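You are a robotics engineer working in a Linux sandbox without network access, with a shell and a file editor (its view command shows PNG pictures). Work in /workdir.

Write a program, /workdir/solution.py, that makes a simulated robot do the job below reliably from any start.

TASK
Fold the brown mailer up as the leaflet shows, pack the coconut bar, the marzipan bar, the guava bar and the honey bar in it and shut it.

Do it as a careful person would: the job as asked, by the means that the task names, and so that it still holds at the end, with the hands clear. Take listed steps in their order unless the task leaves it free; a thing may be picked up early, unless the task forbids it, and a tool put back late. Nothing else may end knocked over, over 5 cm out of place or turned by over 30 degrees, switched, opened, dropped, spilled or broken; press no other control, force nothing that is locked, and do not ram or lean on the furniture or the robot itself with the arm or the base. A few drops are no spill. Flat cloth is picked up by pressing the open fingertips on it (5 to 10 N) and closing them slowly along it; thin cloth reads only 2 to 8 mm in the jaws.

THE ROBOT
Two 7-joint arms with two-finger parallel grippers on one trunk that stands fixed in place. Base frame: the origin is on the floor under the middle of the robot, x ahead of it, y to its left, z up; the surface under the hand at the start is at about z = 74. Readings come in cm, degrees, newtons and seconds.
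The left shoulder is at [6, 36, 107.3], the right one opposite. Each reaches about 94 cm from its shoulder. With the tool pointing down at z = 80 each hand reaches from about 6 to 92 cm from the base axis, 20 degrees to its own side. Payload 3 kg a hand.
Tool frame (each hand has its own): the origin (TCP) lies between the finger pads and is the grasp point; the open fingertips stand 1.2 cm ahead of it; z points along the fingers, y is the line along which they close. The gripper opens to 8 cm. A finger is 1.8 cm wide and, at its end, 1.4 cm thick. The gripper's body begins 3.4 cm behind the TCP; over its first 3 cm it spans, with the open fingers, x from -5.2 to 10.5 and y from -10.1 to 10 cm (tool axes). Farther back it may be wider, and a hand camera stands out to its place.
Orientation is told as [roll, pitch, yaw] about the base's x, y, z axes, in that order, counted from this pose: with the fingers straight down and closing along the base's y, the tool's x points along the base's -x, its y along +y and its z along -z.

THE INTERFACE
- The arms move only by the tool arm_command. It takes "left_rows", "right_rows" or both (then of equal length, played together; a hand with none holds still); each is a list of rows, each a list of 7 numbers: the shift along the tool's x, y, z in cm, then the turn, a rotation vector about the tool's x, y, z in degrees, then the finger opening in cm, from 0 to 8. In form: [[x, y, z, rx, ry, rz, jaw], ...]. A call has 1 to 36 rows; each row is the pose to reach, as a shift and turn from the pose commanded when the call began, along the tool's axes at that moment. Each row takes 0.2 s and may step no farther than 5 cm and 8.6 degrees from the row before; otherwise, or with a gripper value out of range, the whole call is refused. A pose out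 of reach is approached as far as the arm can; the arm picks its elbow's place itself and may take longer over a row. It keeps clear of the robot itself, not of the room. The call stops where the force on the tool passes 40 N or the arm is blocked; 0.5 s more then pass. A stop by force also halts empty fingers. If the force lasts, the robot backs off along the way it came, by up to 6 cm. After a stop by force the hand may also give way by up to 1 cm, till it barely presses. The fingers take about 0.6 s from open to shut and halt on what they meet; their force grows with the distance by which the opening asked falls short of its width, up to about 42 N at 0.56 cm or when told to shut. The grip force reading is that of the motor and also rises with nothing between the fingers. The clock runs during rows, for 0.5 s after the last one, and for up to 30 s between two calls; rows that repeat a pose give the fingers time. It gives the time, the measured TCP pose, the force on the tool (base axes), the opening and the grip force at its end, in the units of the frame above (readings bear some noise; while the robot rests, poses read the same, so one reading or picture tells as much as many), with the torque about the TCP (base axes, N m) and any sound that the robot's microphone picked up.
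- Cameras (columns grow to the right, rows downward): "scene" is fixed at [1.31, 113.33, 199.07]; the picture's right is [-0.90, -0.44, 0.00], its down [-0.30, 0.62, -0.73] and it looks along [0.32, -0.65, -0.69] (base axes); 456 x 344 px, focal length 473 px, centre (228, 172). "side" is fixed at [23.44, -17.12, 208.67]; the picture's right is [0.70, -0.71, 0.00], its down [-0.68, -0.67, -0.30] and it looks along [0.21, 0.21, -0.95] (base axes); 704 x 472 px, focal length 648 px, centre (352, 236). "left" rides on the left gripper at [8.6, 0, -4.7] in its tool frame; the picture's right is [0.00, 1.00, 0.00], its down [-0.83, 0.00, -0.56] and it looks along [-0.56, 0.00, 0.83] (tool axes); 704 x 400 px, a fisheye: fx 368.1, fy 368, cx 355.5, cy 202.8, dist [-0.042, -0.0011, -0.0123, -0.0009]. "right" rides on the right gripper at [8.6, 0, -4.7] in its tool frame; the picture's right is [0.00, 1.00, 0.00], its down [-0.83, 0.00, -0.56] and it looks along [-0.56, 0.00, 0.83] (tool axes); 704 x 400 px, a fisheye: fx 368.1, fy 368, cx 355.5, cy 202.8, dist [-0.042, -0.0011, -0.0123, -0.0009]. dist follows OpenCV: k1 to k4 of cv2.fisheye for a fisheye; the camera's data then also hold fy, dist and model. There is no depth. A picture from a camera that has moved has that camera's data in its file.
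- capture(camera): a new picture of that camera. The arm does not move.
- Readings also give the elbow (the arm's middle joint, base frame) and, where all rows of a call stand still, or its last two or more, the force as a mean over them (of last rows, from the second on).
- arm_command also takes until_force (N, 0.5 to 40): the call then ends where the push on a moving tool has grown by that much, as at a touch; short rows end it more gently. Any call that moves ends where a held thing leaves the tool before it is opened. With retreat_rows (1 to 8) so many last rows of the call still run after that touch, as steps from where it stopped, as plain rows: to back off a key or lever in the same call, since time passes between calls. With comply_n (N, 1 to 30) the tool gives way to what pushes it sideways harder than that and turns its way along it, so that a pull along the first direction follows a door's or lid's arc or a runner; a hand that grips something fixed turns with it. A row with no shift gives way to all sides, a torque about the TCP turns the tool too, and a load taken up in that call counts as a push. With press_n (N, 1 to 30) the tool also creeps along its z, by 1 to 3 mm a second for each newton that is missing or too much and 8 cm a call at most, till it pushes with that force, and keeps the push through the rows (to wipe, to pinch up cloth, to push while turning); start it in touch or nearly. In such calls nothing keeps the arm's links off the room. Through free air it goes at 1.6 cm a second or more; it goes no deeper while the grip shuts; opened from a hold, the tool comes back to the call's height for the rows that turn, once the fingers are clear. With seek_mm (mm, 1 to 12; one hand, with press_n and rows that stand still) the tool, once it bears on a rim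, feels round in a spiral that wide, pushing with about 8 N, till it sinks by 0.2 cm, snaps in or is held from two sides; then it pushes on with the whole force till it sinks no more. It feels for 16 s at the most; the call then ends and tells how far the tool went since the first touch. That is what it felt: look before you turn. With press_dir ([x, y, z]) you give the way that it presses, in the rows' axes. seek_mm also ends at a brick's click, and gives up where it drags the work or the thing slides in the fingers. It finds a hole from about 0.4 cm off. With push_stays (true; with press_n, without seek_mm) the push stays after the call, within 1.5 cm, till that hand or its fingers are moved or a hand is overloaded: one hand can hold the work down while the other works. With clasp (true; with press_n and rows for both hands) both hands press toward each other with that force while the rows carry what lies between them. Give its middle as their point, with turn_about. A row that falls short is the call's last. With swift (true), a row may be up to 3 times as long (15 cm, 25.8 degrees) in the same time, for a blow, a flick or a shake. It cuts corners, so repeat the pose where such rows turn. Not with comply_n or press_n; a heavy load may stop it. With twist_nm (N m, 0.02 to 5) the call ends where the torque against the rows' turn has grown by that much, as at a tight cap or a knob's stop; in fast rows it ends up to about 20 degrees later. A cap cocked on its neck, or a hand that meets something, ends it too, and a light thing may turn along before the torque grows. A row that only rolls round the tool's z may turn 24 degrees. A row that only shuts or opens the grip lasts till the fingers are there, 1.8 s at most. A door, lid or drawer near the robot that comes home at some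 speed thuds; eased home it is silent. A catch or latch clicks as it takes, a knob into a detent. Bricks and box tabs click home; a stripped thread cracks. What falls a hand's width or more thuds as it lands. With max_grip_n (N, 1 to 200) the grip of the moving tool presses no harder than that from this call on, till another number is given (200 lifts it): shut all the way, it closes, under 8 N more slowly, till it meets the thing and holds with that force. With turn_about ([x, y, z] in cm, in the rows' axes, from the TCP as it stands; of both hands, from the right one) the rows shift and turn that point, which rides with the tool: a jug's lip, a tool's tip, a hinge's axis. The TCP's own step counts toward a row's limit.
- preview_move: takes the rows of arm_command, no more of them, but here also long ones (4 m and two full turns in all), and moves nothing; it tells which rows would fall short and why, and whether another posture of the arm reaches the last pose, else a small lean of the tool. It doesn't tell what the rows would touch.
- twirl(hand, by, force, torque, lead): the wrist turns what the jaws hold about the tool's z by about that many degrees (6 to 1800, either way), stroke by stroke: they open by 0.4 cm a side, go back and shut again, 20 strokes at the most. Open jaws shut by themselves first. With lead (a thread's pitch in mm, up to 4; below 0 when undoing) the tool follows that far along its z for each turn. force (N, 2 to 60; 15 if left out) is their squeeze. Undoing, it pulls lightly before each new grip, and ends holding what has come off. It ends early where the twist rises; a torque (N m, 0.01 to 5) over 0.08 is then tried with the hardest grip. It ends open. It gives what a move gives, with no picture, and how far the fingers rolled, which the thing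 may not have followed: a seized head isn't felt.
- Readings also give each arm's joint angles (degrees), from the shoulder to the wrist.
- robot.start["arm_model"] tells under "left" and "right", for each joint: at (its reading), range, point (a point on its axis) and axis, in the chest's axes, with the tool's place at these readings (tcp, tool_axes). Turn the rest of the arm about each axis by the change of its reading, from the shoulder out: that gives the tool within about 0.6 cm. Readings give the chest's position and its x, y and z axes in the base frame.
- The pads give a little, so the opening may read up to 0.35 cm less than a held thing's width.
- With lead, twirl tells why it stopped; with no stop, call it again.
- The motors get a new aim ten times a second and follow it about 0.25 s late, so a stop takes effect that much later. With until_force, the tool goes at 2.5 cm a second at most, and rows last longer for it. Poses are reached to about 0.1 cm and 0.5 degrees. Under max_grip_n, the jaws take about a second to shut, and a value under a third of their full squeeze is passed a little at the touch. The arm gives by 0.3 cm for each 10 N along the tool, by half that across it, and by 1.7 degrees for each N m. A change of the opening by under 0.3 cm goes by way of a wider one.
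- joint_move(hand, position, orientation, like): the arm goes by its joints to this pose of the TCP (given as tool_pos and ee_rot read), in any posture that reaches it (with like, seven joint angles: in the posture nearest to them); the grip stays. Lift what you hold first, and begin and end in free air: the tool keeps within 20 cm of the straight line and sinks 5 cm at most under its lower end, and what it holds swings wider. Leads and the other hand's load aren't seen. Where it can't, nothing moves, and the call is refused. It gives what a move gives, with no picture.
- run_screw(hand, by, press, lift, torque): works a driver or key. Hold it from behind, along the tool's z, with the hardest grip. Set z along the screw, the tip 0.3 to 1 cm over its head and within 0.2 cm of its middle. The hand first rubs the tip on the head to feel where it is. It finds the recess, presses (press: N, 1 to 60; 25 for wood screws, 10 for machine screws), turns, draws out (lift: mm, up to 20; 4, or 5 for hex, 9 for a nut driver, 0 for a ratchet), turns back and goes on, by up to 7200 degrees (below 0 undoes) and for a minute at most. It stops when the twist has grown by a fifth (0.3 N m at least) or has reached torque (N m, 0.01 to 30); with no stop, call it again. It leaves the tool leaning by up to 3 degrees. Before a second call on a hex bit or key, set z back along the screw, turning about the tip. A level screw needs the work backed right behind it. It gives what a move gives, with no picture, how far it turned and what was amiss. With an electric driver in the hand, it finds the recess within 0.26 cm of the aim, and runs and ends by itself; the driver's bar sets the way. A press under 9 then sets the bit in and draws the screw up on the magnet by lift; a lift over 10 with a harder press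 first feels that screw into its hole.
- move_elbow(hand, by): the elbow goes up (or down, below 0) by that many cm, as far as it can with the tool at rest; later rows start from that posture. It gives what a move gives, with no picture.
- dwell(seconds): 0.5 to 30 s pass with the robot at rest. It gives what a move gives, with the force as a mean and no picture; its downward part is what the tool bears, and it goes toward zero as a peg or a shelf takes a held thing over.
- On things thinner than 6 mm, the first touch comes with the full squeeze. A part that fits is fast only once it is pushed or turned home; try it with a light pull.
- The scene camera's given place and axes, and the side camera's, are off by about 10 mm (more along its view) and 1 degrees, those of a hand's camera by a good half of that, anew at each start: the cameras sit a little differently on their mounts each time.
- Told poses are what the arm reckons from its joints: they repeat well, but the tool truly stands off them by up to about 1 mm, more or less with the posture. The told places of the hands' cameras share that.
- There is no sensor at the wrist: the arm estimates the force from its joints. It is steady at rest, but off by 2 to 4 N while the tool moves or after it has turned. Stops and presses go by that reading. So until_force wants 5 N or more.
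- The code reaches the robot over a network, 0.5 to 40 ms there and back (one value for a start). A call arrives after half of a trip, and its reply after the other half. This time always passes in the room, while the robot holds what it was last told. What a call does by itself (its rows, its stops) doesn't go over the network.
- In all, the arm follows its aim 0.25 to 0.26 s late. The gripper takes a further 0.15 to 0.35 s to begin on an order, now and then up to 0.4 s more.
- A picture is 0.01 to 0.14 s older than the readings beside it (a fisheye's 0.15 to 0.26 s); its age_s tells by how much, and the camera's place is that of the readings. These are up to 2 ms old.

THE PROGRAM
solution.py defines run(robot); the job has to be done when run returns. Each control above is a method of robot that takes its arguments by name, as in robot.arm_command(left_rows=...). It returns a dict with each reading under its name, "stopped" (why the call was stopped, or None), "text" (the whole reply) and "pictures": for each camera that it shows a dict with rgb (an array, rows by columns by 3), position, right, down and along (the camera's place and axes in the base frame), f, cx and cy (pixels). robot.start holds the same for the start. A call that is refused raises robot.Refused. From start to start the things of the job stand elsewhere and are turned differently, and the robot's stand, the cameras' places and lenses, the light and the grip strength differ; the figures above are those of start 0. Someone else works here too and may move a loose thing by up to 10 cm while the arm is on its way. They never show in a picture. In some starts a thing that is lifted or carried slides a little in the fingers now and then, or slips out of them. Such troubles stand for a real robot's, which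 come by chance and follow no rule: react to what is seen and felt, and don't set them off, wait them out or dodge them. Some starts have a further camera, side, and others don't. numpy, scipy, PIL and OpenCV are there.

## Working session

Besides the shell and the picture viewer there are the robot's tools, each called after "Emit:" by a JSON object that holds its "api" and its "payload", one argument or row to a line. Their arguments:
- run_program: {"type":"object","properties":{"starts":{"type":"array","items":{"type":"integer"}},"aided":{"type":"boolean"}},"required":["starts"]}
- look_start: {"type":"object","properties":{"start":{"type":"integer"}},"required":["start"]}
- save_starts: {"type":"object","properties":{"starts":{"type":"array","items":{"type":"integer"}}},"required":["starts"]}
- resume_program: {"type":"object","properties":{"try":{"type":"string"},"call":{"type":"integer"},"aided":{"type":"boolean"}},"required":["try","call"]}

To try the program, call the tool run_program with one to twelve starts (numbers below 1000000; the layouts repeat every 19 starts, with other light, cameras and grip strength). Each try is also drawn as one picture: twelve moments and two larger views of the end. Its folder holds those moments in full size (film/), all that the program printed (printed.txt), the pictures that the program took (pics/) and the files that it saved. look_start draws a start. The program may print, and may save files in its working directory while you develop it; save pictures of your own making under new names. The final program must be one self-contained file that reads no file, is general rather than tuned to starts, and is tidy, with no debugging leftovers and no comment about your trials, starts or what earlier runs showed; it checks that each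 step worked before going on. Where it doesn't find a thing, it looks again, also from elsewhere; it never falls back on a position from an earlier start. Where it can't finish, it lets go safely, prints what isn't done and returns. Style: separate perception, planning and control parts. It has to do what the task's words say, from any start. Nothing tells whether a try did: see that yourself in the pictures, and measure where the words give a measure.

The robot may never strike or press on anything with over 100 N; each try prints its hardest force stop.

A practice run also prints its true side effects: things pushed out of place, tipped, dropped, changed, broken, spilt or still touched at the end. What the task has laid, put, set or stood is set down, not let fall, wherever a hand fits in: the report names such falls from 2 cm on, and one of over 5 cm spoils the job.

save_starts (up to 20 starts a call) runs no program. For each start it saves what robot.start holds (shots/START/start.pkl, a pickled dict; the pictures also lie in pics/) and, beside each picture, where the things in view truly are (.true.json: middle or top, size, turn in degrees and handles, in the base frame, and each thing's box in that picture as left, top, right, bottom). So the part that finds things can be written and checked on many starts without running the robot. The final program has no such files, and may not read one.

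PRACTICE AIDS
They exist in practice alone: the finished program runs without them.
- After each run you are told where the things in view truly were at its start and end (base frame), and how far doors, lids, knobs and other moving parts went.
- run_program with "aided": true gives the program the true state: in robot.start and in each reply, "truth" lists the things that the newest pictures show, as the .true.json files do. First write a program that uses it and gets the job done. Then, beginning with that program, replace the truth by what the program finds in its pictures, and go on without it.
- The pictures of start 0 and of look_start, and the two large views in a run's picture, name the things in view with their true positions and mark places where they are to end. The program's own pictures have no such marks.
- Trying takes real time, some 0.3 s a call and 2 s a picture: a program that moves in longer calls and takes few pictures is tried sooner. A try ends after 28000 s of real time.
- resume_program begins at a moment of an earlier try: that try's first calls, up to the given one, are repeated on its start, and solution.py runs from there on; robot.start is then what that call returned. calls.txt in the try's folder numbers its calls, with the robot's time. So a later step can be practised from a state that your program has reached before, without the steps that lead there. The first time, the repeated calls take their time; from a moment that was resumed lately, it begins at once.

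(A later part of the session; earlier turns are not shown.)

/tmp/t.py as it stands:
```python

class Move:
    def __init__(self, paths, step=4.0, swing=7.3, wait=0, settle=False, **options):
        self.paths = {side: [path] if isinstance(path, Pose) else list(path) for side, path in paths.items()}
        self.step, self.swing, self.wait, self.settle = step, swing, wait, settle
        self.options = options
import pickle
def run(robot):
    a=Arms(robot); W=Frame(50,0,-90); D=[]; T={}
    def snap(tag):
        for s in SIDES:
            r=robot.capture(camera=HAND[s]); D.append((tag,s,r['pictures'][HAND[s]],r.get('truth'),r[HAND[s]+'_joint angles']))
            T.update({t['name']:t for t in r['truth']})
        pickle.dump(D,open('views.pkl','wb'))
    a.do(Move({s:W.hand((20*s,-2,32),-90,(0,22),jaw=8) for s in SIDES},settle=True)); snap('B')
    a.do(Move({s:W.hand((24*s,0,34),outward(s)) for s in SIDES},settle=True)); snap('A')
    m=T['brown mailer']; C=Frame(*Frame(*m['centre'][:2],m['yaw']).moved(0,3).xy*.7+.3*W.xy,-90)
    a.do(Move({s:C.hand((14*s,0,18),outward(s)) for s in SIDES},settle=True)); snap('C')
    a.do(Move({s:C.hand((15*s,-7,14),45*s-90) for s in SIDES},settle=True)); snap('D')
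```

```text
start 7: the program crashed; ended at 2 s after 2 calls; force stops 0; side effects: none; picture: runs/039_start7/film.png
truly, at the start (base frame, cm): brown mailer middle [66.9, 3.1, 74.1], turned 146.0 degrees; coconut bar middle [60.8, 23.6, 74.8], turned -45.0 degrees; brown mailer inside top [66.6, 2.8, 74.3], turned 146.0 degrees; marzipan bar middle [49.0, 26.3, 74.8], turned 176.0 degrees; guava bar middle [55.6, -30.9, 74.8], turned -156.0 degrees; honey bar middle [68.7, -31.0, 74.8], turned -139.0 degrees; brown mailer right front ear middle [61.4, 15.9, 74.1], turned to -0.0 degrees (shut 90.0, open 0.0); brown mailer right wall top middle [54.4, 11.6, 74.1], turned to 0.0 degrees (shut 90.0, open 0.0); brown mailer right outer wall middle [56.7, 10.1, 74.1], turned to -0.0 degrees (shut 90.0, open 0.0); brown mailer right inner wall middle [52.2, 13.2, 74.1], turned to 0.0 degrees (shut 90.0, open 0.0); brown mailer front wall middle [71.1, 9.4, 74.1], turned to 0.0 degrees (shut 90.0, open 0.0); brown mailer right back ear middle [53.0, 3.6, 74.1], turned to 0.0 degrees (shut 90.0, open 0.0); brown mailer tuck flap middle [54.4, -15.1, 74.1], turned to -0.0 degrees (shut 90.0, open 0.0); brown mailer back wall middle [62.6, -3.2, 74.1], turned to -0.0 degrees (shut 90.0, open 0.0); brown mailer lid middle [58.4, -9.3, 74.1], turned to -0.0 degrees (shut 90.0, open 0.0); brown mailer right lid wing middle [49.7, -3.5, 74.1], turned to 0.0 degrees (shut 90.0, open 0.0)
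truly, at the end (base frame, cm): brown mailer middle [66.9, 3.1, 74.1], turned 146.0 degrees; coconut bar middle [60.8, 23.6, 74.8], turned -45.0 degrees; brown mailer inside top [66.6, 2.8, 74.3], turned 146.0 degrees; marzipan bar middle [49.0, 26.3, 74.8], turned 176.0 degrees; guava bar middle [55.6, -30.9, 74.8], turned -156.0 degrees; honey bar middle [68.7, -31.0, 74.8], turned -139.0 degrees; brown mailer right inner wall middle [52.2, 13.2, 74.1], turned to 0.0 degrees (shut 90.0, open 0.0); brown mailer tuck flap middle [54.4, -15.1, 74.1], turned to -0.0 degrees (shut 90.0, open 0.0); brown mailer right wall top middle [54.4, 11.6, 74.1], turned to 0.0 degrees (shut 90.0, open 0.0); brown mailer right outer wall middle [56.7, 10.1, 74.1], turned to -0.0 degrees (shut 90.0, open 0.0); brown mailer right front ear middle [61.4, 15.9, 74.1], turned to -0.0 degrees (shut 90.0, open 0.0); brown mailer lid middle [58.4, -9.3, 74.1], turned to -0.0 degrees (shut 90.0, open 0.0); brown mailer right lid wing middle [49.7, -3.5, 74.1], turned to 0.0 degrees (shut 90.0, open 0.0); brown mailer right back ear middle [53.0, 3.6, 74.1], turned to 0.0 degrees (shut 90.0, open 0.0); brown mailer left lid wing middle [66.9, -15.3, 74.1], turned to 0.0 degrees (shut 90.0, open 0.0); brown mailer back wall middle [62.6, -3.2, 74.1], turned to -0.0 degrees (shut 90.0, open 0.0)
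truly, parts that move: brown mailer right front ear turns from 90 (shut) to 0 (open) degrees: -0 at the start, -0 to -0 on the way, -0 at the end; brown mailer right wall top turns from 90 (shut) to 0 (open) degrees: 0 at the start, 0 to 0 on the way, 0 at the end; brown mailer right outer wall turns from 90 (shut) to 0 (open) degrees: -0 at the start, -0 to -0 on the way, -0 at the end; brown mailer right inner wall turns from 90 (shut) to 0 (open) degrees: 0 at the start, 0 to 0 on the way, 0 at the end; brown mailer front wall turns from 90 (shut) to 0 (open) degrees: 0 at the start, 0 to 0 on the way, 0 at the end; brown mailer right back ear turns from 90 (shut) to 0 (open) degrees: 0 at the start, 0 to 0 on the way, 0 at the end; brown mailer tuck flap turns from 90 (shut) to 0 (open) degrees: -0 at the start, -0 to -0 on the way, -0 at the end; brown mailer back wall turns from 90 (shut) to 0 (open) degrees: -0 at the start, -0 to -0 on the way, -0 at the end
Traceback (most recent call last):
  File "solution.py", line 311, in run
    a.do(Move({s:W.hand((20*s,-2,32),-90,(0,22),jaw=8) for s in SIDES},settle=True)); snap('B')
                                                                                      ~~~~^^^^^
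  File "solution.py", line 308, in snap
    r=robot.capture(camera=HAND[s]); D.append((tag,s,r['pictures'][HAND[s]],r.get('truth'),r[HAND[s]+'_joint angles']))
                                                                                           ~^^^^^^^^^^^^^^^^^^^^^^^^^
KeyError: 'left_joint angles'

start 9: the program crashed; ended at 2 s after 2 calls; force stops 0; side effects: none; picture: runs/039_start9/film.png
truly, at the start (base frame, cm): brown mailer middle [43.7, -5.3, 74.1], turned -124.0 degrees; coconut bar middle [40.2, 16.8, 74.8], turned -13.0 degrees; brown mailer inside top [44.0, -5.5, 74.3], turned -124.0 degrees; marzipan bar middle [69.1, 21.7, 74.8], turned 66.0 degrees; guava bar middle [36.6, -29.4, 74.8], turned -3.0 degrees; honey bar middle [67.3, -27.9, 74.8], turned -25.0 degrees; brown mailer right lid wing middle [50.3, -22.5, 74.1], turned to 0.0 degrees (shut 90.0, open 0.0); brown mailer right back ear middle [43.2, -19.1, 74.1], turned to 0.0 degrees (shut 90.0, open 0.0); brown mailer left inner wall middle [53.7, 9.4, 74.1], turned to 0.0 degrees (shut 90.0, open 0.0); brown mailer left wall top middle [52.2, 7.2, 74.1], turned to 0.0 degrees (shut 90.0, open 0.0); brown mailer tuck flap middle [61.9, -17.8, 74.1], turned to -0.0 degrees (shut 90.0, open 0.0); brown mailer lid middle [56.1, -13.8, 74.1], turned to -0.0 degrees (shut 90.0, open 0.0); brown mailer right inner wall middle [33.6, -19.9, 74.1], turned to 0.0 degrees (shut 90.0, open 0.0); brown mailer right wall top middle [35.1, -17.7, 74.1], turned to 0.0 degrees (shut 90.0, open 0.0); brown mailer right outer wall middle [36.7, -15.4, 74.1], turned to -0.0 degrees (shut 90.0, open 0.0); brown mailer left outer wall middle [50.6, 4.9, 74.1], turned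 to -0.0 degrees (shut 90.0, open 0.0)
truly, at the end (base frame, cm): brown mailer middle [43.7, -5.3, 74.1], turned -124.0 degrees; coconut bar middle [40.2, 16.8, 74.8], turned -13.0 degrees; brown mailer inside top [44.0, -5.5, 74.3], turned -124.0 degrees; marzipan bar middle [69.1, 21.7, 74.8], turned 66.0 degrees; guava bar middle [36.6, -29.4, 74.8], turned -3.0 degrees; honey bar middle [67.3, -27.9, 74.8], turned -25.0 degrees; brown mailer right lid wing middle [50.3, -22.5, 74.1], turned to 0.0 degrees (shut 90.0, open 0.0); brown mailer right back ear middle [43.2, -19.1, 74.1], turned to 0.0 degrees (shut 90.0, open 0.0); brown mailer lid middle [56.1, -13.8, 74.1], turned to -0.0 degrees (shut 90.0, open 0.0); brown mailer back wall middle [50.0, -9.6, 74.1], turned to -0.0 degrees (shut 90.0, open 0.0); brown mailer left inner wall middle [53.7, 9.4, 74.1], turned to 0.0 degrees (shut 90.0, open 0.0); brown mailer left front ear middle [44.2, 8.6, 74.1], turned to -0.0 degrees (shut 90.0, open 0.0); brown mailer right outer wall middle [36.7, -15.4, 74.1], turned to -0.0 degrees (shut 90.0, open 0.0); brown mailer left wall top middle [52.2, 7.2, 74.1], turned to 0.0 degrees (shut 90.0, open 0.0); brown mailer right wall top middle [35.1, -17.7, 74.1], turned to 0.0 degrees (shut 90.0, open 0.0); brown mailer tuck flap middle [61.9, -17.8, 74.1], turned to -0.0 degrees (shut 90.0, open 0.0)
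truly, parts that move: brown mailer right lid wing turns from 90 (shut) to 0 (open) degrees: 0 at the start, 0 to 0 on the way, 0 at the end; brown mailer right back ear turns from 90 (shut) to 0 (open) degrees: 0 at the start, 0 to 0 on the way, 0 at the end; brown mailer left inner wall turns from 90 (shut) to 0 (open) degrees: 0 at the start, 0 to 0 on the way, 0 at the end; brown mailer left wall top turns from 90 (shut) to 0 (open) degrees: 0 at the start, 0 to 0 on the way, 0 at the end; brown mailer tuck flap turns from 90 (shut) to 0 (open) degrees: -0 at the start, -0 to -0 on the way, -0 at the end; brown mailer lid turns from 90 (shut) to 0 (open) degrees: -0 at the start, -0 to -0 on the way, -0 at the end; brown mailer right inner wall turns from 90 (shut) to 0 (open) degrees: 0 at the start, 0 to 0 on the way, 0 at the end; brown mailer right wall top turns from 90 (shut) to 0 (open) degrees: 0 at the start, 0 to 0 on the way, 0 at the end
Traceback (most recent call last):
  File "solution.py", line 311, in run
    a.do(Move({s:W.hand((20*s,-2,32),-90,(0,22),jaw=8) for s in SIDES},settle=True)); snap('B')
                                                                                      ~~~~^^^^^
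  File "solution.py", line 308, in snap
    r=robot.capture(camera=HAND[s]); D.append((tag,s,r['pictures'][HAND[s]],r.get('truth'),r[HAND[s]+'_joint angles']))
                                                                                           ~^^^^^^^^^^^^^^^^^^^^^^^^^
KeyError: 'left_joint angles'

start 10: the program crashed; ended at 2 s after 2 calls; force stops 0; side effects: none; picture: runs/039_start10/film.png
truly, at the start (base frame, cm): brown mailer middle [57.2, 4.3, 74.1], turned 108.0 degrees; coconut bar middle [49.8, 42.6, 74.8], turned 175.0 degrees; brown mailer inside top [56.8, 4.2, 74.3], turned 108.0 degrees; marzipan bar middle [38.1, 21.3, 74.8], turned -152.0 degrees; guava bar middle [46.7, -21.7, 74.8], turned -134.0 degrees; honey bar middle [46.1, -34.7, 74.8], turned 118.0 degrees; brown mailer right inner wall middle [51.8, 21.3, 74.1], turned to 0.0 degrees (shut 90.0, open 0.0); brown mailer right front ear middle [60.7, 17.7, 74.1], turned to -0.0 degrees (shut 90.0, open 0.0); brown mailer right wall top middle [52.6, 18.7, 74.1], turned to 0.0 degrees (shut 90.0, open 0.0); brown mailer right outer wall middle [53.4, 16.0, 74.1], turned to -0.0 degrees (shut 90.0, open 0.0); brown mailer left lid wing middle [46.0, -10.3, 74.1], turned to 0.0 degrees (shut 90.0, open 0.0); brown mailer left back ear middle [53.7, -9.1, 74.1], turned to 0.0 degrees (shut 90.0, open 0.0); brown mailer left inner wall middle [62.6, -12.6, 74.1], turned to 0.0 degrees (shut 90.0, open 0.0); brown mailer left wall top middle [61.8, -10.1, 74.1], turned to 0.0 degrees (shut 90.0, open 0.0); brown mailer left outer wall middle [61.0, -7.4, 74.1], turned to -0.0 degrees (shut 90.0, open 0.0); brown mailer right back ear middle [46.5, 13.2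, 74.1], turned to 0.0 degrees (shut 90.0, open 0.0)
truly, at the end (base frame, cm): brown mailer middle [57.2, 4.3, 74.1], turned 108.0 degrees; coconut bar middle [49.8, 42.6, 74.8], turned 175.0 degrees; brown mailer inside top [56.8, 4.2, 74.3], turned 108.0 degrees; marzipan bar middle [38.1, 21.3, 74.8], turned -152.0 degrees; guava bar middle [46.7, -21.7, 74.8], turned -134.0 degrees; honey bar middle [46.1, -34.7, 74.8], turned 118.0 degrees; brown mailer right inner wall middle [51.8, 21.3, 74.1], turned to 0.0 degrees (shut 90.0, open 0.0); brown mailer right wall top middle [52.6, 18.7, 74.1], turned to 0.0 degrees (shut 90.0, open 0.0); brown mailer right outer wall middle [53.4, 16.0, 74.1], turned to -0.0 degrees (shut 90.0, open 0.0); brown mailer right back ear middle [46.5, 13.2, 74.1], turned to 0.0 degrees (shut 90.0, open 0.0); brown mailer left lid wing middle [46.0, -10.3, 74.1], turned to 0.0 degrees (shut 90.0, open 0.0); brown mailer left back ear middle [53.7, -9.1, 74.1], turned to 0.0 degrees (shut 90.0, open 0.0); brown mailer right front ear middle [60.7, 17.7, 74.1], turned to -0.0 degrees (shut 90.0, open 0.0); brown mailer right lid wing middle [39.6, 9.6, 74.1], turned to 0.0 degrees (shut 90.0, open 0.0); brown mailer left inner wall middle [62.6, -12.6, 74.1], turned to 0.0 degrees (shut 90.0, open 0.0); brown mailer left wall top middle [61.8, -10.1, 74.1], turned to 0.0 degrees (shut 90.0, open 0.0)
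truly, parts that move: brown mailer right inner wall turns from 90 (shut) to 0 (open) degrees: 0 at the start, 0 to 0 on the way, 0 at the end; brown mailer right front ear turns from 90 (shut) to 0 (open) degrees: -0 at the start, -0 to -0 on the way, -0 at the end; brown mailer right wall top turns from 90 (shut) to 0 (open) degrees: 0 at the start, 0 to 0 on the way, 0 at the end; brown mailer right outer wall turns from 90 (shut) to 0 (open) degrees: -0 at the start, -0 to -0 on the way, -0 at the end; brown mailer left lid wing turns from 90 (shut) to 0 (open) degrees: 0 at the start, 0 to 0 on the way, 0 at the end; brown mailer left back ear turns from 90 (shut) to 0 (open) degrees: 0 at the start, 0 to 0 on the way, 0 at the end; brown mailer left inner wall turns from 90 (shut) to 0 (open) degrees: 0 at the start, 0 to 0 on the way, 0 at the end; brown mailer left wall top turns from 90 (shut) to 0 (open) degrees: 0 at the start, 0 to 0 on the way, 0 at the end
Traceback (most recent call last):
  File "solution.py", line 311, in run
    a.do(Move({s:W.hand((20*s,-2,32),-90,(0,22),jaw=8) for s in SIDES},settle=True)); snap('B')
                                                                                      ~~~~^^^^^
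  File "solution.py", line 308, in snap
    r=robot.capture(camera=HAND[s]); D.append((tag,s,r['pictures'][HAND[s]],r.get('truth'),r[HAND[s]+'_joint angles']))
                                                                                           ~^^^^^^^^^^^^^^^^^^^^^^^^^
KeyError: 'left_joint angles'

start 14: the program crashed; ended at 2 s after 2 calls; force stops 0; side effects: none; picture: runs/039_start14/film.png
truly, at the start (base frame, cm): brown mailer middle [56.4, -19.1, 74.1], turned 45.0 degrees; coconut bar middle [52.0, 12.1, 74.8], turned 111.0 degrees; brown mailer inside top [56.1, -18.9, 74.3], turned 45.0 degrees; marzipan bar middle [68.5, 8.8, 74.8], turned -145.0 degrees; guava bar middle [57.1, -51.2, 74.8], turned -175.0 degrees; honey bar middle [77.8, -46.9, 74.8], turned 58.0 degrees; brown mailer left inner wall middle [43.8, -31.7, 74.1], turned to 0.0 degrees (shut 90.0, open 0.0); brown mailer left wall top middle [45.7, -29.8, 74.1], turned to 0.0 degrees (shut 90.0, open 0.0); brown mailer left outer wall middle [47.7, -27.8, 74.1], turned to -0.0 degrees (shut 90.0, open 0.0); brown mailer left back ear middle [42.8, -22.1, 74.1], turned to 0.0 degrees (shut 90.0, open 0.0); brown mailer left front ear middle [53.4, -32.7, 74.1], turned to -0.0 degrees (shut 90.0, open 0.0); brown mailer right lid wing middle [53.1, -1.0, 74.1], turned to 0.0 degrees (shut 90.0, open 0.0); brown mailer tuck flap middle [40.8, -3.5, 74.1], turned to -0.0 degrees (shut 90.0, open 0.0); brown mailer lid middle [45.8, -8.5, 74.1], turned to -0.0 degrees (shut 90.0, open 0.0); brown mailer left lid wing middle [38.3, -15.8, 74.1], turned to 0.0 degrees (shut 90.0, open 0.0); brown mailer right back ear middle [59.4, -5.6, 74.1], turned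 to 0.0 degrees (shut 90.0, open 0.0)
truly, at the end (base frame, cm): brown mailer middle [56.4, -19.1, 74.1], turned 45.0 degrees; coconut bar middle [52.0, 12.1, 74.8], turned 111.0 degrees; brown mailer inside top [56.1, -18.9, 74.3], turned 45.0 degrees; marzipan bar middle [68.5, 8.8, 74.8], turned -145.0 degrees; guava bar middle [57.1, -51.2, 74.8], turned -175.0 degrees; honey bar middle [77.8, -46.9, 74.8], turned 58.0 degrees; brown mailer left back ear middle [42.8, -22.1, 74.1], turned to 0.0 degrees (shut 90.0, open 0.0); brown mailer back wall middle [51.0, -13.7, 74.1], turned to -0.0 degrees (shut 90.0, open 0.0); brown mailer left outer wall middle [47.7, -27.8, 74.1], turned to -0.0 degrees (shut 90.0, open 0.0); brown mailer left wall top middle [45.7, -29.8, 74.1], turned to 0.0 degrees (shut 90.0, open 0.0); brown mailer left lid wing middle [38.3, -15.8, 74.1], turned to 0.0 degrees (shut 90.0, open 0.0); brown mailer lid middle [45.8, -8.5, 74.1], turned to -0.0 degrees (shut 90.0, open 0.0); brown mailer left inner wall middle [43.8, -31.7, 74.1], turned to 0.0 degrees (shut 90.0, open 0.0); brown mailer left front ear middle [53.4, -32.7, 74.1], turned to -0.0 degrees (shut 90.0, open 0.0); brown mailer front wall middle [61.7, -24.5, 74.1], turned to 0.0 degrees (shut 90.0, open 0.0); brown mailer right back ear middle [59.4, -5.6, 74.1], turned to 0.0 degrees (shut 90.0, open 0.0)
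truly, parts that move: brown mailer left inner wall turns from 90 (shut) to 0 (open) degrees: 0 at the start, 0 to 0 on the way, 0 at the end; brown mailer left wall top turns from 90 (shut) to 0 (open) degrees: 0 at the start, 0 to 0 on the way, 0 at the end; brown mailer left outer wall turns from 90 (shut) to 0 (open) degrees: -0 at the start, -0 to -0 on the way, -0 at the end; brown mailer left back ear turns from 90 (shut) to 0 (open) degrees: 0 at the start, 0 to 0 on the way, 0 at the end; brown mailer left front ear turns from 90 (shut) to 0 (open) degrees: -0 at the start, -0 to -0 on the way, -0 at the end; brown mailer right lid wing turns from 90 (shut) to 0 (open) degrees: 0 at the start, 0 to 0 on the way, 0 at the end; brown mailer tuck flap turns from 90 (shut) to 0 (open) degrees: -0 at the start, -0 to -0 on the way, -0 at the end; brown mailer lid turns from 90 (shut) to 0 (open) degrees: -0 at the start, -0 to -0 on the way, -0 at the end
Traceback (most recent call last):
  File "solution.py", line 311, in run
    a.do(Move({s:W.hand((20*s,-2,32),-90,(0,22),jaw=8) for s in SIDES},settle=True)); snap('B')
                                                                                      ~~~~^^^^^
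  File "solution.py", line 308, in snap
    r=robot.capture(camera=HAND[s]); D.append((tag,s,r['pictures'][HAND[s]],r.get('truth'),r[HAND[s]+'_joint angles']))
                                                                                           ~^^^^^^^^^^^^^^^^^^^^^^^^^
KeyError: 'left_joint angles'

start 16: the program crashed; ended at 2 s after 2 calls; force stops 0; side effects: none; picture: runs/039_start16/film.png
truly, at the start (base frame, cm): brown mailer middle [39.9, -3.6, 74.1], turned -33.0 degrees; coconut bar middle [32.7, 22.7, 74.8], turned -132.0 degrees; brown mailer inside top [40.1, -3.3, 74.3], turned -33.0 degrees; marzipan bar middle [64.5, 25.0, 74.8], turned -175.0 degrees; guava bar middle [45.0, -50.2, 74.8], turned -98.0 degrees; honey bar middle [45.5, -23.9, 74.8], turned 11.0 degrees; brown mailer right front ear middle [45.8, -16.2, 74.1], turned to -0.0 degrees (shut 90.0, open 0.0); brown mailer right inner wall middle [54.9, -13.2, 74.1], turned to 0.0 degrees (shut 90.0, open 0.0); brown mailer right wall top middle [52.6, -11.8, 74.1], turned to 0.0 degrees (shut 90.0, open 0.0); brown mailer right outer wall middle [50.3, -10.3, 74.1], turned to -0.0 degrees (shut 90.0, open 0.0); brown mailer tuck flap middle [51.8, 15.0, 74.1], turned to -0.0 degrees (shut 90.0, open 0.0); brown mailer lid middle [48.0, 9.0, 74.1], turned to -0.0 degrees (shut 90.0, open 0.0); brown mailer front wall middle [35.8, -10.0, 74.1], turned to 0.0 degrees (shut 90.0, open 0.0); brown mailer left lid wing middle [39.3, 14.7, 74.1], turned to 0.0 degrees (shut 90.0, open 0.0); brown mailer right lid wing middle [56.9, 3.5, 74.1], turned to 0.0 degrees (shut 90.0, open 0.0); brown mailer back wall middle [44.0, 2.8, 74.1], turned to -0.0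 degrees (shut 90.0, open 0.0)
truly, at the end (base frame, cm): brown mailer middle [39.9, -3.6, 74.1], turned -33.0 degrees; coconut bar middle [32.7, 22.7, 74.8], turned -132.0 degrees; brown mailer inside top [40.1, -3.3, 74.3], turned -33.0 degrees; marzipan bar middle [64.5, 25.0, 74.8], turned -175.0 degrees; guava bar middle [45.0, -50.2, 74.8], turned -98.0 degrees; honey bar middle [45.5, -23.9, 74.8], turned 11.0 degrees; brown mailer right front ear middle [45.8, -16.2, 74.1], turned to -0.0 degrees (shut 90.0, open 0.0); brown mailer tuck flap middle [51.8, 15.0, 74.1], turned to -0.0 degrees (shut 90.0, open 0.0); brown mailer right wall top middle [52.6, -11.8, 74.1], turned to 0.0 degrees (shut 90.0, open 0.0); brown mailer right inner wall middle [54.9, -13.2, 74.1], turned to 0.0 degrees (shut 90.0, open 0.0); brown mailer right outer wall middle [50.3, -10.3, 74.1], turned to -0.0 degrees (shut 90.0, open 0.0); brown mailer left lid wing middle [39.3, 14.7, 74.1], turned to 0.0 degrees (shut 90.0, open 0.0); brown mailer lid middle [48.0, 9.0, 74.1], turned to -0.0 degrees (shut 90.0, open 0.0); brown mailer front wall middle [35.8, -10.0, 74.1], turned to 0.0 degrees (shut 90.0, open 0.0); brown mailer right back ear middle [53.8, -3.7, 74.1], turned to 0.0 degrees (shut 90.0, open 0.0); brown mailer back wall middle [44.0, 2.8, 74.1], turned to -0.0 degrees (shut 90.0, open 0.0)
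truly, parts that move: brown mailer right front ear turns from 90 (shut) to 0 (open) degrees: -0 at the start, -0 to -0 on the way, -0 at the end; brown mailer right inner wall turns from 90 (shut) to 0 (open) degrees: 0 at the start, 0 to 0 on the way, 0 at the end; brown mailer right wall top turns from 90 (shut) to 0 (open) degrees: 0 at the start, 0 to 0 on the way, 0 at the end; brown mailer right outer wall turns from 90 (shut) to 0 (open) degrees: -0 at the start, -0 to -0 on the way, -0 at the end; brown mailer tuck flap turns from 90 (shut) to 0 (open) degrees: -0 at the start, -0 to -0 on the way, -0 at the end; brown mailer lid turns from 90 (shut) to 0 (open) degrees: -0 at the start, -0 to -0 on the way, -0 at the end; brown mailer front wall turns from 90 (shut) to 0 (open) degrees: 0 at the start, 0 to 0 on the way, 0 at the end; brown mailer left lid wing turns from 90 (shut) to 0 (open) degrees: 0 at the start, 0 to 0 on the way, 0 at the end
Traceback (most recent call last):
  File "solution.py", line 311, in run
    a.do(Move({s:W.hand((20*s,-2,32),-90,(0,22),jaw=8) for s in SIDES},settle=True)); snap('B')
                                                                                      ~~~~^^^^^
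  File "solution.py", line 308, in snap
    r=robot.capture(camera=HAND[s]); D.append((tag,s,r['pictures'][HAND[s]],r.get('truth'),r[HAND[s]+'_joint angles']))
                                                                                           ~^^^^^^^^^^^^^^^^^^^^^^^^^
KeyError: 'left_joint angles'

start 17: the program crashed; ended at 2 s after 2 calls; force stops 0; side effects: none; picture: runs/039_start17/film.png
truly, at the start (base frame, cm): brown mailer middle [67.2, -23.5, 74.1], turned 52.0 degrees; coconut bar middle [68.9, 12.0, 74.8], turned -151.0 degrees; brown mailer inside top [66.8, -23.3, 74.3], turned 52.0 degrees; marzipan bar middle [59.5, 8.7, 74.8], turned -178.0 degrees; guava bar middle [50.2, -42.6, 74.8], turned -112.0 degrees; honey bar middle [45.8, -34.3, 74.8], turned 19.0 degrees; brown mailer left back ear middle [54.0, -28.0, 74.1], turned to 0.0 degrees (shut 90.0, open 0.0); brown mailer left inner wall middle [56.1, -37.4, 74.1], turned to 0.0 degrees (shut 90.0, open 0.0); brown mailer left lid wing middle [48.8, -22.3, 74.1], turned to 0.0 degrees (shut 90.0, open 0.0); brown mailer left wall top middle [57.8, -35.3, 74.1], turned to 0.0 degrees (shut 90.0, open 0.0); brown mailer left outer wall middle [59.5, -33.1, 74.1], turned to -0.0 degrees (shut 90.0, open 0.0); brown mailer tuck flap middle [49.9, -9.7, 74.1], turned to -0.0 degrees (shut 90.0, open 0.0); brown mailer left front ear middle [65.7, -37.3, 74.1], turned to -0.0 degrees (shut 90.0, open 0.0); brown mailer back wall middle [61.2, -18.8, 74.1], turned to -0.0 degrees (shut 90.0, open 0.0); brown mailer lid middle [55.4, -14.1, 74.1], turned to -0.0 degrees (shut 90.0, open 0.0); brown mailer right lid wing middle [61.8, -5.9, 74.1], turned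 to 0.0 degrees (shut 90.0, open 0.0)
truly, at the end (base frame, cm): brown mailer middle [67.2, -23.5, 74.1], turned 52.0 degrees; coconut bar middle [68.9, 12.0, 74.8], turned -151.0 degrees; brown mailer inside top [66.8, -23.3, 74.3], turned 52.0 degrees; marzipan bar middle [59.5, 8.7, 74.8], turned -178.0 degrees; guava bar middle [50.2, -42.6, 74.8], turned -112.0 degrees; honey bar middle [45.8, -34.3, 74.8], turned 19.0 degrees; brown mailer left lid wing middle [48.8, -22.3, 74.1], turned to 0.0 degrees (shut 90.0, open 0.0); brown mailer lid middle [55.4, -14.1, 74.1], turned to -0.0 degrees (shut 90.0, open 0.0); brown mailer left back ear middle [54.0, -28.0, 74.1], turned to 0.0 degrees (shut 90.0, open 0.0); brown mailer tuck flap middle [49.9, -9.7, 74.1], turned to -0.0 degrees (shut 90.0, open 0.0); brown mailer back wall middle [61.2, -18.8, 74.1], turned to -0.0 degrees (shut 90.0, open 0.0); brown mailer left outer wall middle [59.5, -33.1, 74.1], turned to -0.0 degrees (shut 90.0, open 0.0); brown mailer left wall top middle [57.8, -35.3, 74.1], turned to 0.0 degrees (shut 90.0, open 0.0); brown mailer left inner wall middle [56.1, -37.4, 74.1], turned to 0.0 degrees (shut 90.0, open 0.0); brown mailer right lid wing middle [61.8, -5.9, 74.1], turned to 0.0 degrees (shut 90.0, open 0.0); brown mailer right back ear middle [68.6, -9.7, 74.1], turned to 0.0 degrees (shut 90.0, open 0.0)
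truly, parts that move: brown mailer left back ear turns from 90 (shut) to 0 (open) degrees: 0 at the start, 0 to 0 on the way, 0 at the end; brown mailer left inner wall turns from 90 (shut) to 0 (open) degrees: 0 at the start, 0 to 0 on the way, 0 at the end; brown mailer left lid wing turns from 90 (shut) to 0 (open) degrees: 0 at the start, 0 to 0 on the way, 0 at the end; brown mailer left wall top turns from 90 (shut) to 0 (open) degrees: 0 at the start, 0 to 0 on the way, 0 at the end; brown mailer left outer wall turns from 90 (shut) to 0 (open) degrees: -0 at the start, -0 to -0 on the way, -0 at the end; brown mailer tuck flap turns from 90 (shut) to 0 (open) degrees: -0 at the start, -0 to -0 on the way, -0 at the end; brown mailer left front ear turns from 90 (shut) to 0 (open) degrees: -0 at the start, -0 to -0 on the way, -0 at the end; brown mailer back wall turns from 90 (shut) to 0 (open) degrees: -0 at the start, -0 to -0 on the way, -0 at the end
Traceback (most recent call last):
  File "solution.py", line 311, in run
    a.do(Move({s:W.hand((20*s,-2,32),-90,(0,22),jaw=8) for s in SIDES},settle=True)); snap('B')
                                                                                      ~~~~^^^^^
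  File "solution.py", line 308, in snap
    r=robot.capture(camera=HAND[s]); D.append((tag,s,r['pictures'][HAND[s]],r.get('truth'),r[HAND[s]+'_joint angles']))
                                                                                           ~^^^^^^^^^^^^^^^^^^^^^^^^^
KeyError: 'left_joint angles'

start 18: the program crashed; ended at 2 s after 2 calls; force stops 0; side effects: none; picture: runs/039_start18/film.png
truly, at the start (base frame, cm): brown mailer middle [41.2, -14.3, 74.1], turned 128.0 degrees; coconut bar middle [45.3, 6.7, 74.8], turned -75.0 degrees; brown mailer inside top [40.9, -14.6, 74.3], turned 128.0 degrees; marzipan bar middle [50.2, 18.3, 74.8], turned -11.0 degrees; guava bar middle [34.7, -42.3, 74.8], turned 129.0 degrees; honey bar middle [65.1, -30.1, 74.8], turned -137.0 degrees; brown mailer right front ear middle [39.9, -0.5, 74.1], turned to -0.0 degrees (shut 90.0, open 0.0); brown mailer front wall middle [47.2, -9.7, 74.1], turned to 0.0 degrees (shut 90.0, open 0.0); brown mailer right outer wall middle [33.6, -4.6, 74.1], turned to -0.0 degrees (shut 90.0, open 0.0); brown mailer right wall top middle [31.9, -2.4, 74.1], turned to 0.0 degrees (shut 90.0, open 0.0); brown mailer right inner wall middle [30.3, -0.3, 74.1], turned to 0.0 degrees (shut 90.0, open 0.0); brown mailer left lid wing middle [35.6, -31.9, 74.1], turned to 0.0 degrees (shut 90.0, open 0.0); brown mailer left back ear middle [42.5, -28.2, 74.1], turned to 0.0 degrees (shut 90.0, open 0.0); brown mailer right back ear middle [28.1, -9.7, 74.1], turned to 0.0 degrees (shut 90.0, open 0.0); brown mailer left front ear middle [54.2, -19.0, 74.1], turned to -0.0 degrees (shut 90.0, open 0.0); brown mailer left inner wall middle [52.1, -28.4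, 74.1], turned to 0.0 degrees (shut 90.0, open 0.0)
truly, at the end (base frame, cm): brown mailer middle [41.2, -14.3, 74.1], turned 128.0 degrees; coconut bar middle [45.3, 6.7, 74.8], turned -75.0 degrees; brown mailer inside top [40.9, -14.6, 74.3], turned 128.0 degrees; marzipan bar middle [50.2, 18.3, 74.8], turned -11.0 degrees; guava bar middle [34.7, -42.3, 74.8], turned 129.0 degrees; honey bar middle [65.1, -30.1, 74.8], turned -137.0 degrees; brown mailer left outer wall middle [48.7, -24.1, 74.1], turned to -0.0 degrees (shut 90.0, open 0.0); brown mailer left front ear middle [54.2, -19.0, 74.1], turned to -0.0 degrees (shut 90.0, open 0.0); brown mailer left wall top middle [50.4, -26.3, 74.1], turned to -0.0 degrees (shut 90.0, open 0.0); brown mailer left inner wall middle [52.1, -28.4, 74.1], turned to 0.0 degrees (shut 90.0, open 0.0); brown mailer left back ear middle [42.5, -28.2, 74.1], turned to 0.0 degrees (shut 90.0, open 0.0); brown mailer front wall middle [47.2, -9.7, 74.1], turned to 0.0 degrees (shut 90.0, open 0.0); brown mailer back wall middle [35.2, -19.0, 74.1], turned to -0.0 degrees (shut 90.0, open 0.0); brown mailer left lid wing middle [35.6, -31.9, 74.1], turned to 0.0 degrees (shut 90.0, open 0.0); brown mailer lid middle [29.3, -23.6, 74.1], turned to -0.0 degrees (shut 90.0, open 0.0); brown mailer right front ear middle [39.9, -0.5, 74.1], turned to -0.0 degrees (shut 90.0, open 0.0)
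truly, parts that move: brown mailer right front ear turns from 90 (shut) to 0 (open) degrees: -0 at the start, -0 to -0 on the way, -0 at the end; brown mailer front wall turns from 90 (shut) to 0 (open) degrees: 0 at the start, 0 to 0 on the way, 0 at the end; brown mailer right outer wall turns from 90 (shut) to 0 (open) degrees: -0 at the start, -0 to -0 on the way, -0 at the end; brown mailer right wall top turns from 90 (shut) to 0 (open) degrees: 0 at the start, 0 to 0 on the way, 0 at the end; brown mailer right inner wall turns from 90 (shut) to 0 (open) degrees: 0 at the start, 0 to 0 on the way, 0 at the end; brown mailer left lid wing turns from 90 (shut) to 0 (open) degrees: 0 at the start, 0 to 0 on the way, 0 at the end; brown mailer left back ear turns from 90 (shut) to 0 (open) degrees: 0 at the start, 0 to 0 on the way, 0 at the end; brown mailer right back ear turns from 90 (shut) to 0 (open) degrees: 0 at the start, 0 to 0 on the way, 0 at the end
Traceback (most recent call last):
  File "solution.py", line 311, in run
    a.do(Move({s:W.hand((20*s,-2,32),-90,(0,22),jaw=8) for s in SIDES},settle=True)); snap('B')
                                                                                      ~~~~^^^^^
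  File "solution.py", line 308, in snap
    r=robot.capture(camera=HAND[s]); D.append((tag,s,r['pictures'][HAND[s]],r.get('truth'),r[HAND[s]+'_joint angles']))
                                                                                           ~^^^^^^^^^^^^^^^^^^^^^^^^^
KeyError: 'left_joint angles'
```

```bash
cd /workdir && sed -i "s/,r\[HAND\[s\]+'_joint angles'\]))/))/" /tmp/t.py && cat src/a_geometry.py src/d_control.py /tmp/t.py > solution.py; grep -n "D.append" solution.py
```

```text
308:            r=robot.capture(camera=HAND[s]); D.append((tag,s,r['pictures'][HAND[s]],r.get('truth')))
```

Emit:
{"api": "run_program", "payload": {
  "starts": [2,7,16,17],
  "aided": true
}}

```text
start 2: the program ran to its end; ended at 10 s after 12 calls; force stops 0; side effects: none; picture: runs/040_start2/film.png
truly, at the start (base frame, cm): brown mailer middle [41.3, -8.8, 74.1], turned 48.0 degrees; coconut bar middle [45.4, 18.2, 74.8], turned -131.0 degrees; brown mailer inside top [41.0, -8.5, 74.3], turned 48.0 degrees; marzipan bar middle [42.6, 32.0, 74.8], turned -54.0 degrees; guava bar middle [33.6, -31.0, 74.8], turned 166.0 degrees; honey bar middle [44.3, -29.1, 74.8], turned -20.0 degrees; brown mailer right inner wall middle [53.3, 4.3, 74.1], turned to 0.0 degrees (shut 90.0, open 0.0); brown mailer right wall top middle [51.5, 2.3, 74.1], turned to -0.0 degrees (shut 90.0, open 0.0); brown mailer right back ear middle [43.7, 4.9, 74.1], turned to 0.0 degrees (shut 90.0, open 0.0); brown mailer right outer wall middle [49.6, 0.3, 74.1], turned to -0.0 degrees (shut 90.0, open 0.0); brown mailer right lid wing middle [37.2, 9.1, 74.1], turned to 0.0 degrees (shut 90.0, open 0.0); brown mailer left front ear middle [38.9, -22.5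, 74.1], turned to -0.0 degrees (shut 90.0, open 0.0); brown mailer front wall middle [46.9, -13.9, 74.1], turned to 0.0 degrees (shut 90.0, open 0.0); brown mailer right front ear middle [54.7, -5.2, 74.1], turned to -0.0 degrees (shut 90.0, open 0.0); brown mailer left outer wall middle [33.0, -17.9, 74.1], turned to -0.0 degrees (shut 90.0, open 0.0); brown mailer left wall top middle [31.1, -19.9, 74.1], turned to 0.0 degrees (shut 90.0, open 0.0)
truly, at the end (base frame, cm): brown mailer middle [41.3, -8.8, 74.1], turned 48.0 degrees; coconut bar middle [45.4, 18.2, 74.8], turned -131.0 degrees; brown mailer inside top [41.0, -8.5, 74.3], turned 48.0 degrees; marzipan bar middle [42.6, 32.0, 74.8], turned -54.0 degrees; guava bar middle [33.6, -31.0, 74.8], turned 166.0 degrees; honey bar middle [44.3, -29.1, 74.8], turned -20.0 degrees; brown mailer right lid wing middle [37.2, 9.1, 74.1], turned to 0.0 degrees (shut 90.0, open 0.0); brown mailer left outer wall middle [33.0, -17.9, 74.1], turned to -0.0 degrees (shut 90.0, open 0.0); brown mailer left wall top middle [31.1, -19.9, 74.1], turned to 0.0 degrees (shut 90.0, open 0.0); brown mailer left front ear middle [38.9, -22.5, 74.1], turned to -0.0 degrees (shut 90.0, open 0.0); brown mailer left inner wall middle [29.3, -21.9, 74.1], turned to 0.0 degrees (shut 90.0, open 0.0); brown mailer right back ear middle [43.7, 4.9, 74.1], turned to 0.0 degrees (shut 90.0, open 0.0); brown mailer lid middle [30.2, 1.4, 74.1], turned to -0.0 degrees (shut 90.0, open 0.0); brown mailer left back ear middle [27.9, -12.4, 74.1], turned to 0.0 degrees (shut 90.0, open 0.0); brown mailer tuck flap middle [25.0, 6.2, 74.1], turned to -0.0 degrees (shut 90.0, open 0.0); brown mailer front wall middle [46.9, -13.9, 74.1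], turned to 0.0 degrees (shut 90.0, open 0.0)
truly, parts that move: brown mailer right inner wall turns from 90 (shut) to 0 (open) degrees: 0 at the start, 0 to 0 on the way, 0 at the end; brown mailer right wall top turns from 90 (shut) to 0 (open) degrees: -0 at the start, -0 to -0 on the way, -0 at the end; brown mailer right back ear turns from 90 (shut) to 0 (open) degrees: 0 at the start, 0 to 0 on the way, 0 at the end; brown mailer right outer wall turns from 90 (shut) to 0 (open) degrees: -0 at the start, -0 to -0 on the way, -0 at the end; brown mailer right lid wing turns from 90 (shut) to 0 (open) degrees: 0 at the start, 0 to 0 on the way, 0 at the end; brown mailer left front ear turns from 90 (shut) to 0 (open) degrees: -0 at the start, -0 to -0 on the way, -0 at the end; brown mailer front wall turns from 90 (shut) to 0 (open) degrees: 0 at the start, 0 to 0 on the way, 0 at the end; brown mailer right front ear turns from 90 (shut) to 0 (open) degrees: -0 at the start, -0 to -0 on the way, -0 at the end

start 7: the program ran to its end; ended at 10 s after 12 calls; force stops 0; side effects: none; picture: runs/040_start7/film.png
truly, at the start (base frame, cm): brown mailer middle [66.9, 3.1, 74.1], turned 146.0 degrees; coconut bar middle [60.8, 23.6, 74.8], turned -45.0 degrees; brown mailer inside top [66.6, 2.8, 74.3], turned 146.0 degrees; marzipan bar middle [49.0, 26.3, 74.8], turned 176.0 degrees; guava bar middle [55.6, -30.9, 74.8], turned -156.0 degrees; honey bar middle [68.7, -31.0, 74.8], turned -139.0 degrees; brown mailer right front ear middle [61.4, 15.9, 74.1], turned to -0.0 degrees (shut 90.0, open 0.0); brown mailer right wall top middle [54.4, 11.6, 74.1], turned to 0.0 degrees (shut 90.0, open 0.0); brown mailer right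 outer wall middle [56.7, 10.1, 74.1], turned to -0.0 degrees (shut 90.0, open 0.0); brown mailer right inner wall middle [52.2, 13.2, 74.1], turned to 0.0 degrees (shut 90.0, open 0.0); brown mailer front wall middle [71.1, 9.4, 74.1], turned to 0.0 degrees (shut 90.0, open 0.0); brown mailer right back ear middle [53.0, 3.6, 74.1], turned to 0.0 degrees (shut 90.0, open 0.0); brown mailer tuck flap middle [54.4, -15.1, 74.1], turned to -0.0 degrees (shut 90.0, open 0.0); brown mailer back wall middle [62.6, -3.2, 74.1], turned to -0.0 degrees (shut 90.0, open 0.0); brown mailer lid middle [58.4, -9.3, 74.1], turned to -0.0 degrees (shut 90.0, open 0.0); brown mailer right lid wing middle [49.7, -3.5, 74.1], turned to 0.0 degrees (shut 90.0, open 0.0)
truly, at the end (base frame, cm): brown mailer middle [66.9, 3.1, 74.1], turned 146.0 degrees; coconut bar middle [60.8, 23.6, 74.8], turned -45.0 degrees; brown mailer inside top [66.6, 2.8, 74.3], turned 146.0 degrees; marzipan bar middle [49.0, 26.3, 74.8], turned 176.0 degrees; guava bar middle [55.6, -30.9, 74.8], turned -156.0 degrees; honey bar middle [68.7, -31.0, 74.8], turned -139.0 degrees; brown mailer tuck flap middle [54.4, -15.1, 74.1], turned to -0.0 degrees (shut 90.0, open 0.0); brown mailer right inner wall middle [52.2, 13.2, 74.1], turned to 0.0 degrees (shut 90.0, open 0.0); brown mailer right wall top middle [54.4, 11.6, 74.1], turned to 0.0 degrees (shut 90.0, open 0.0); brown mailer right outer wall middle [56.7, 10.1, 74.1], turned to -0.0 degrees (shut 90.0, open 0.0); brown mailer lid middle [58.4, -9.3, 74.1], turned to -0.0 degrees (shut 90.0, open 0.0); brown mailer right front ear middle [61.4, 15.9, 74.1], turned to -0.0 degrees (shut 90.0, open 0.0); brown mailer right lid wing middle [49.7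, -3.5, 74.1], turned to 0.0 degrees (shut 90.0, open 0.0); brown mailer right back ear middle [53.0, 3.6, 74.1], turned to 0.0 degrees (shut 90.0, open 0.0); brown mailer left lid wing middle [66.9, -15.3, 74.1], turned to 0.0 degrees (shut 90.0, open 0.0); brown mailer back wall middle [62.6, -3.2, 74.1], turned to -0.0 degrees (shut 90.0, open 0.0)
truly, parts that move: brown mailer right front ear turns from 90 (shut) to 0 (open) degrees: -0 at the start, -0 to -0 on the way, -0 at the end; brown mailer right wall top turns from 90 (shut) to 0 (open) degrees: 0 at the start, 0 to 0 on the way, 0 at the end; brown mailer right outer wall turns from 90 (shut) to 0 (open) degrees: -0 at the start, -0 to -0 on the way, -0 at the end; brown mailer right inner wall turns from 90 (shut) to 0 (open) degrees: 0 at the start, 0 to 0 on the way, 0 at the end; brown mailer front wall turns from 90 (shut) to 0 (open) degrees: 0 at the start, 0 to 0 on the way, 0 at the end; brown mailer right back ear turns from 90 (shut) to 0 (open) degrees: 0 at the start, 0 to 0 on the way, 0 at the end; brown mailer tuck flap turns from 90 (shut) to 0 (open) degrees: -0 at the start, -0 to -0 on the way, -0 at the end; brown mailer back wall turns from 90 (shut) to 0 (open) degrees: -0 at the start, -0 to -0 on the way, -0 at the end

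start 16: the program ran to its end; ended at 10 s after 12 calls; force stops 0; side effects: none; picture: runs/040_start16/film.png
truly, at the start (base frame, cm): brown mailer middle [39.9, -3.6, 74.1], turned -33.0 degrees; coconut bar middle [32.7, 22.7, 74.8], turned -132.0 degrees; brown mailer inside top [40.1, -3.3, 74.3], turned -33.0 degrees; marzipan bar middle [64.5, 25.0, 74.8], turned -175.0 degrees; guava bar middle [45.0, -50.2, 74.8], turned -98.0 degrees; honey bar middle [45.5, -23.9, 74.8], turned 11.0 degrees; brown mailer right front ear middle [45.8, -16.2, 74.1], turned to -0.0 degrees (shut 90.0, open 0.0); brown mailer right inner wall middle [54.9, -13.2, 74.1], turned to 0.0 degrees (shut 90.0, open 0.0); brown mailer right wall top middle [52.6, -11.8, 74.1], turned to 0.0 degrees (shut 90.0, open 0.0); brown mailer right outer wall middle [50.3, -10.3, 74.1], turned to -0.0 degrees (shut 90.0, open 0.0); brown mailer tuck flap middle [51.8, 15.0, 74.1], turned to -0.0 degrees (shut 90.0, open 0.0); brown mailer lid middle [48.0, 9.0, 74.1], turned to -0.0 degrees (shut 90.0, open 0.0); brown mailer front wall middle [35.8, -10.0, 74.1], turned to 0.0 degrees (shut 90.0, open 0.0); brown mailer left lid wing middle [39.3, 14.7, 74.1], turned to 0.0 degrees (shut 90.0, open 0.0); brown mailer right lid wing middle [56.9, 3.5, 74.1], turned to 0.0 degrees (shut 90.0, open 0.0); brown mailer back wall middle [44.0, 2.8, 74.1], turned to -0.0 degrees (shut 90.0, open 0.0)
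truly, at the end (base frame, cm): brown mailer middle [39.9, -3.6, 74.1], turned -33.0 degrees; coconut bar middle [32.7, 22.7, 74.8], turned -132.0 degrees; brown mailer inside top [40.1, -3.3, 74.3], turned -33.0 degrees; marzipan bar middle [64.5, 25.0, 74.8], turned -175.0 degrees; guava bar middle [45.0, -50.2, 74.8], turned -98.0 degrees; honey bar middle [45.5, -23.9, 74.8], turned 11.0 degrees; brown mailer left lid wing middle [39.3, 14.7, 74.1], turned to 0.0 degrees (shut 90.0, open 0.0); brown mailer front wall middle [35.8, -10.0, 74.1], turned to 0.0 degrees (shut 90.0, open 0.0); brown mailer left back ear middle [34.1, 8.9, 74.1], turned to 0.0 degrees (shut 90.0, open 0.0); brown mailer right front ear middle [45.8, -16.2, 74.1], turned to -0.0 degrees (shut 90.0, open 0.0); brown mailer lid middle [48.0, 9.0, 74.1], turned to -0.0 degrees (shut 90.0, open 0.0); brown mailer back wall middle [44.0, 2.8, 74.1], turned to -0.0 degrees (shut 90.0, open 0.0); brown mailer left outer wall middle [29.5, 3.0, 74.1], turned to -0.0 degrees (shut 90.0, open 0.0); brown mailer left wall top middle [27.2, 4.5, 74.1], turned to -0.0 degrees (shut 90.0, open 0.0); brown mailer right outer wall middle [50.3, -10.3, 74.1], turned to -0.0 degrees (shut 90.0, open 0.0); brown mailer tuck flap middle [51.8, 15.0, 74.1], turned to -0.0 degrees (shut 90.0, open 0.0)
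truly, parts that move: brown mailer right front ear turns from 90 (shut) to 0 (open) degrees: -0 at the start, -0 to -0 on the way, -0 at the end; brown mailer right inner wall turns from 90 (shut) to 0 (open) degrees: 0 at the start, 0 to 0 on the way, 0 at the end; brown mailer right wall top turns from 90 (shut) to 0 (open) degrees: 0 at the start, 0 to 0 on the way, 0 at the end; brown mailer right outer wall turns from 90 (shut) to 0 (open) degrees: -0 at the start, -0 to -0 on the way, -0 at the end; brown mailer tuck flap turns from 90 (shut) to 0 (open) degrees: -0 at the start, -0 to -0 on the way, -0 at the end; brown mailer lid turns from 90 (shut) to 0 (open) degrees: -0 at the start, -0 to -0 on the way, -0 at the end; brown mailer front wall turns from 90 (shut) to 0 (open) degrees: 0 at the start, 0 to 0 on the way, 0 at the end; brown mailer left lid wing turns from 90 (shut) to 0 (open) degrees: 0 at the start, 0 to 0 on the way, 0 at the end

start 17: the program ran to its end; ended at 10 s after 12 calls; force stops 0; side effects: none; picture: runs/040_start17/film.png
truly, at the start (base frame, cm): brown mailer middle [67.2, -23.5, 74.1], turned 52.0 degrees; coconut bar middle [68.9, 12.0, 74.8], turned -151.0 degrees; brown mailer inside top [66.8, -23.3, 74.3], turned 52.0 degrees; marzipan bar middle [59.5, 8.7, 74.8], turned -178.0 degrees; guava bar middle [50.2, -42.6, 74.8], turned -112.0 degrees; honey bar middle [45.8, -34.3, 74.8], turned 19.0 degrees; brown mailer left back ear middle [54.0, -28.0, 74.1], turned to 0.0 degrees (shut 90.0, open 0.0); brown mailer left inner wall middle [56.1, -37.4, 74.1], turned to 0.0 degrees (shut 90.0, open 0.0); brown mailer left lid wing middle [48.8, -22.3, 74.1], turned to 0.0 degrees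 (shut 90.0, open 0.0); brown mailer left wall top middle [57.8, -35.3, 74.1], turned to 0.0 degrees (shut 90.0, open 0.0); brown mailer left outer wall middle [59.5, -33.1, 74.1], turned to -0.0 degrees (shut 90.0, open 0.0); brown mailer tuck flap middle [49.9, -9.7, 74.1], turned to -0.0 degrees (shut 90.0, open 0.0); brown mailer left front ear middle [65.7, -37.3, 74.1], turned to -0.0 degrees (shut 90.0, open 0.0); brown mailer back wall middle [61.2, -18.8, 74.1], turned to -0.0 degrees (shut 90.0, open 0.0); brown mailer lid middle [55.4, -14.1, 74.1], turned to -0.0 degrees (shut 90.0, open 0.0); brown mailer right lid wing middle [61.8, -5.9, 74.1], turned to 0.0 degrees (shut 90.0, open 0.0)
truly, at the end (base frame, cm): brown mailer middle [67.2, -23.5, 74.1], turned 52.0 degrees; coconut bar middle [68.9, 12.0, 74.8], turned -151.0 degrees; brown mailer inside top [66.8, -23.3, 74.3], turned 52.0 degrees; marzipan bar middle [59.5, 8.7, 74.8], turned -178.0 degrees; guava bar middle [50.2, -42.6, 74.8], turned -112.0 degrees; honey bar middle [45.8, -34.3, 74.8], turned 19.0 degrees; brown mailer left back ear middle [54.0, -28.0, 74.1], turned to 0.0 degrees (shut 90.0, open 0.0); brown mailer left wall top middle [57.8, -35.3, 74.1], turned to 0.0 degrees (shut 90.0, open 0.0); brown mailer left outer wall middle [59.5, -33.1, 74.1], turned to -0.0 degrees (shut 90.0, open 0.0); brown mailer left inner wall middle [56.1, -37.4, 74.1], turned to 0.0 degrees (shut 90.0, open 0.0); brown mailer left lid wing middle [48.8, -22.3, 74.1], turned to 0.0 degrees (shut 90.0, open 0.0); brown mailer right lid wing middle [61.8, -5.9, 74.1], turned to 0.0 degrees (shut 90.0, open 0.0); brown mailer tuck flap middle [49.9, -9.7, 74.1], turned to -0.0 degrees (shut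 90.0, open 0.0); brown mailer back wall middle [61.2, -18.8, 74.1], turned to -0.0 degrees (shut 90.0, open 0.0); brown mailer lid middle [55.4, -14.1, 74.1], turned to -0.0 degrees (shut 90.0, open 0.0); brown mailer left front ear middle [65.7, -37.3, 74.1], turned to -0.0 degrees (shut 90.0, open 0.0)
truly, parts that move: brown mailer left back ear turns from 90 (shut) to 0 (open) degrees: 0 at the start, 0 to 0 on the way, 0 at the end; brown mailer left inner wall turns from 90 (shut) to 0 (open) degrees: 0 at the start, 0 to 0 on the way, 0 at the end; brown mailer left lid wing turns from 90 (shut) to 0 (open) degrees: 0 at the start, 0 to 0 on the way, 0 at the end; brown mailer left wall top turns from 90 (shut) to 0 (open) degrees: 0 at the start, 0 to 0 on the way, 0 at the end; brown mailer left outer wall turns from 90 (shut) to 0 (open) degrees: -0 at the start, -0 to -0 on the way, -0 at the end; brown mailer tuck flap turns from 90 (shut) to 0 (open) degrees: -0 at the start, -0 to -0 on the way, -0 at the end; brown mailer left front ear turns from 90 (shut) to 0 (open) degrees: -0 at the start, -0 to -0 on the way, -0 at the end; brown mailer back wall turns from 90 (shut) to 0 (open) degrees: -0 at the start, -0 to -0 on the way, -0 at the end
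```

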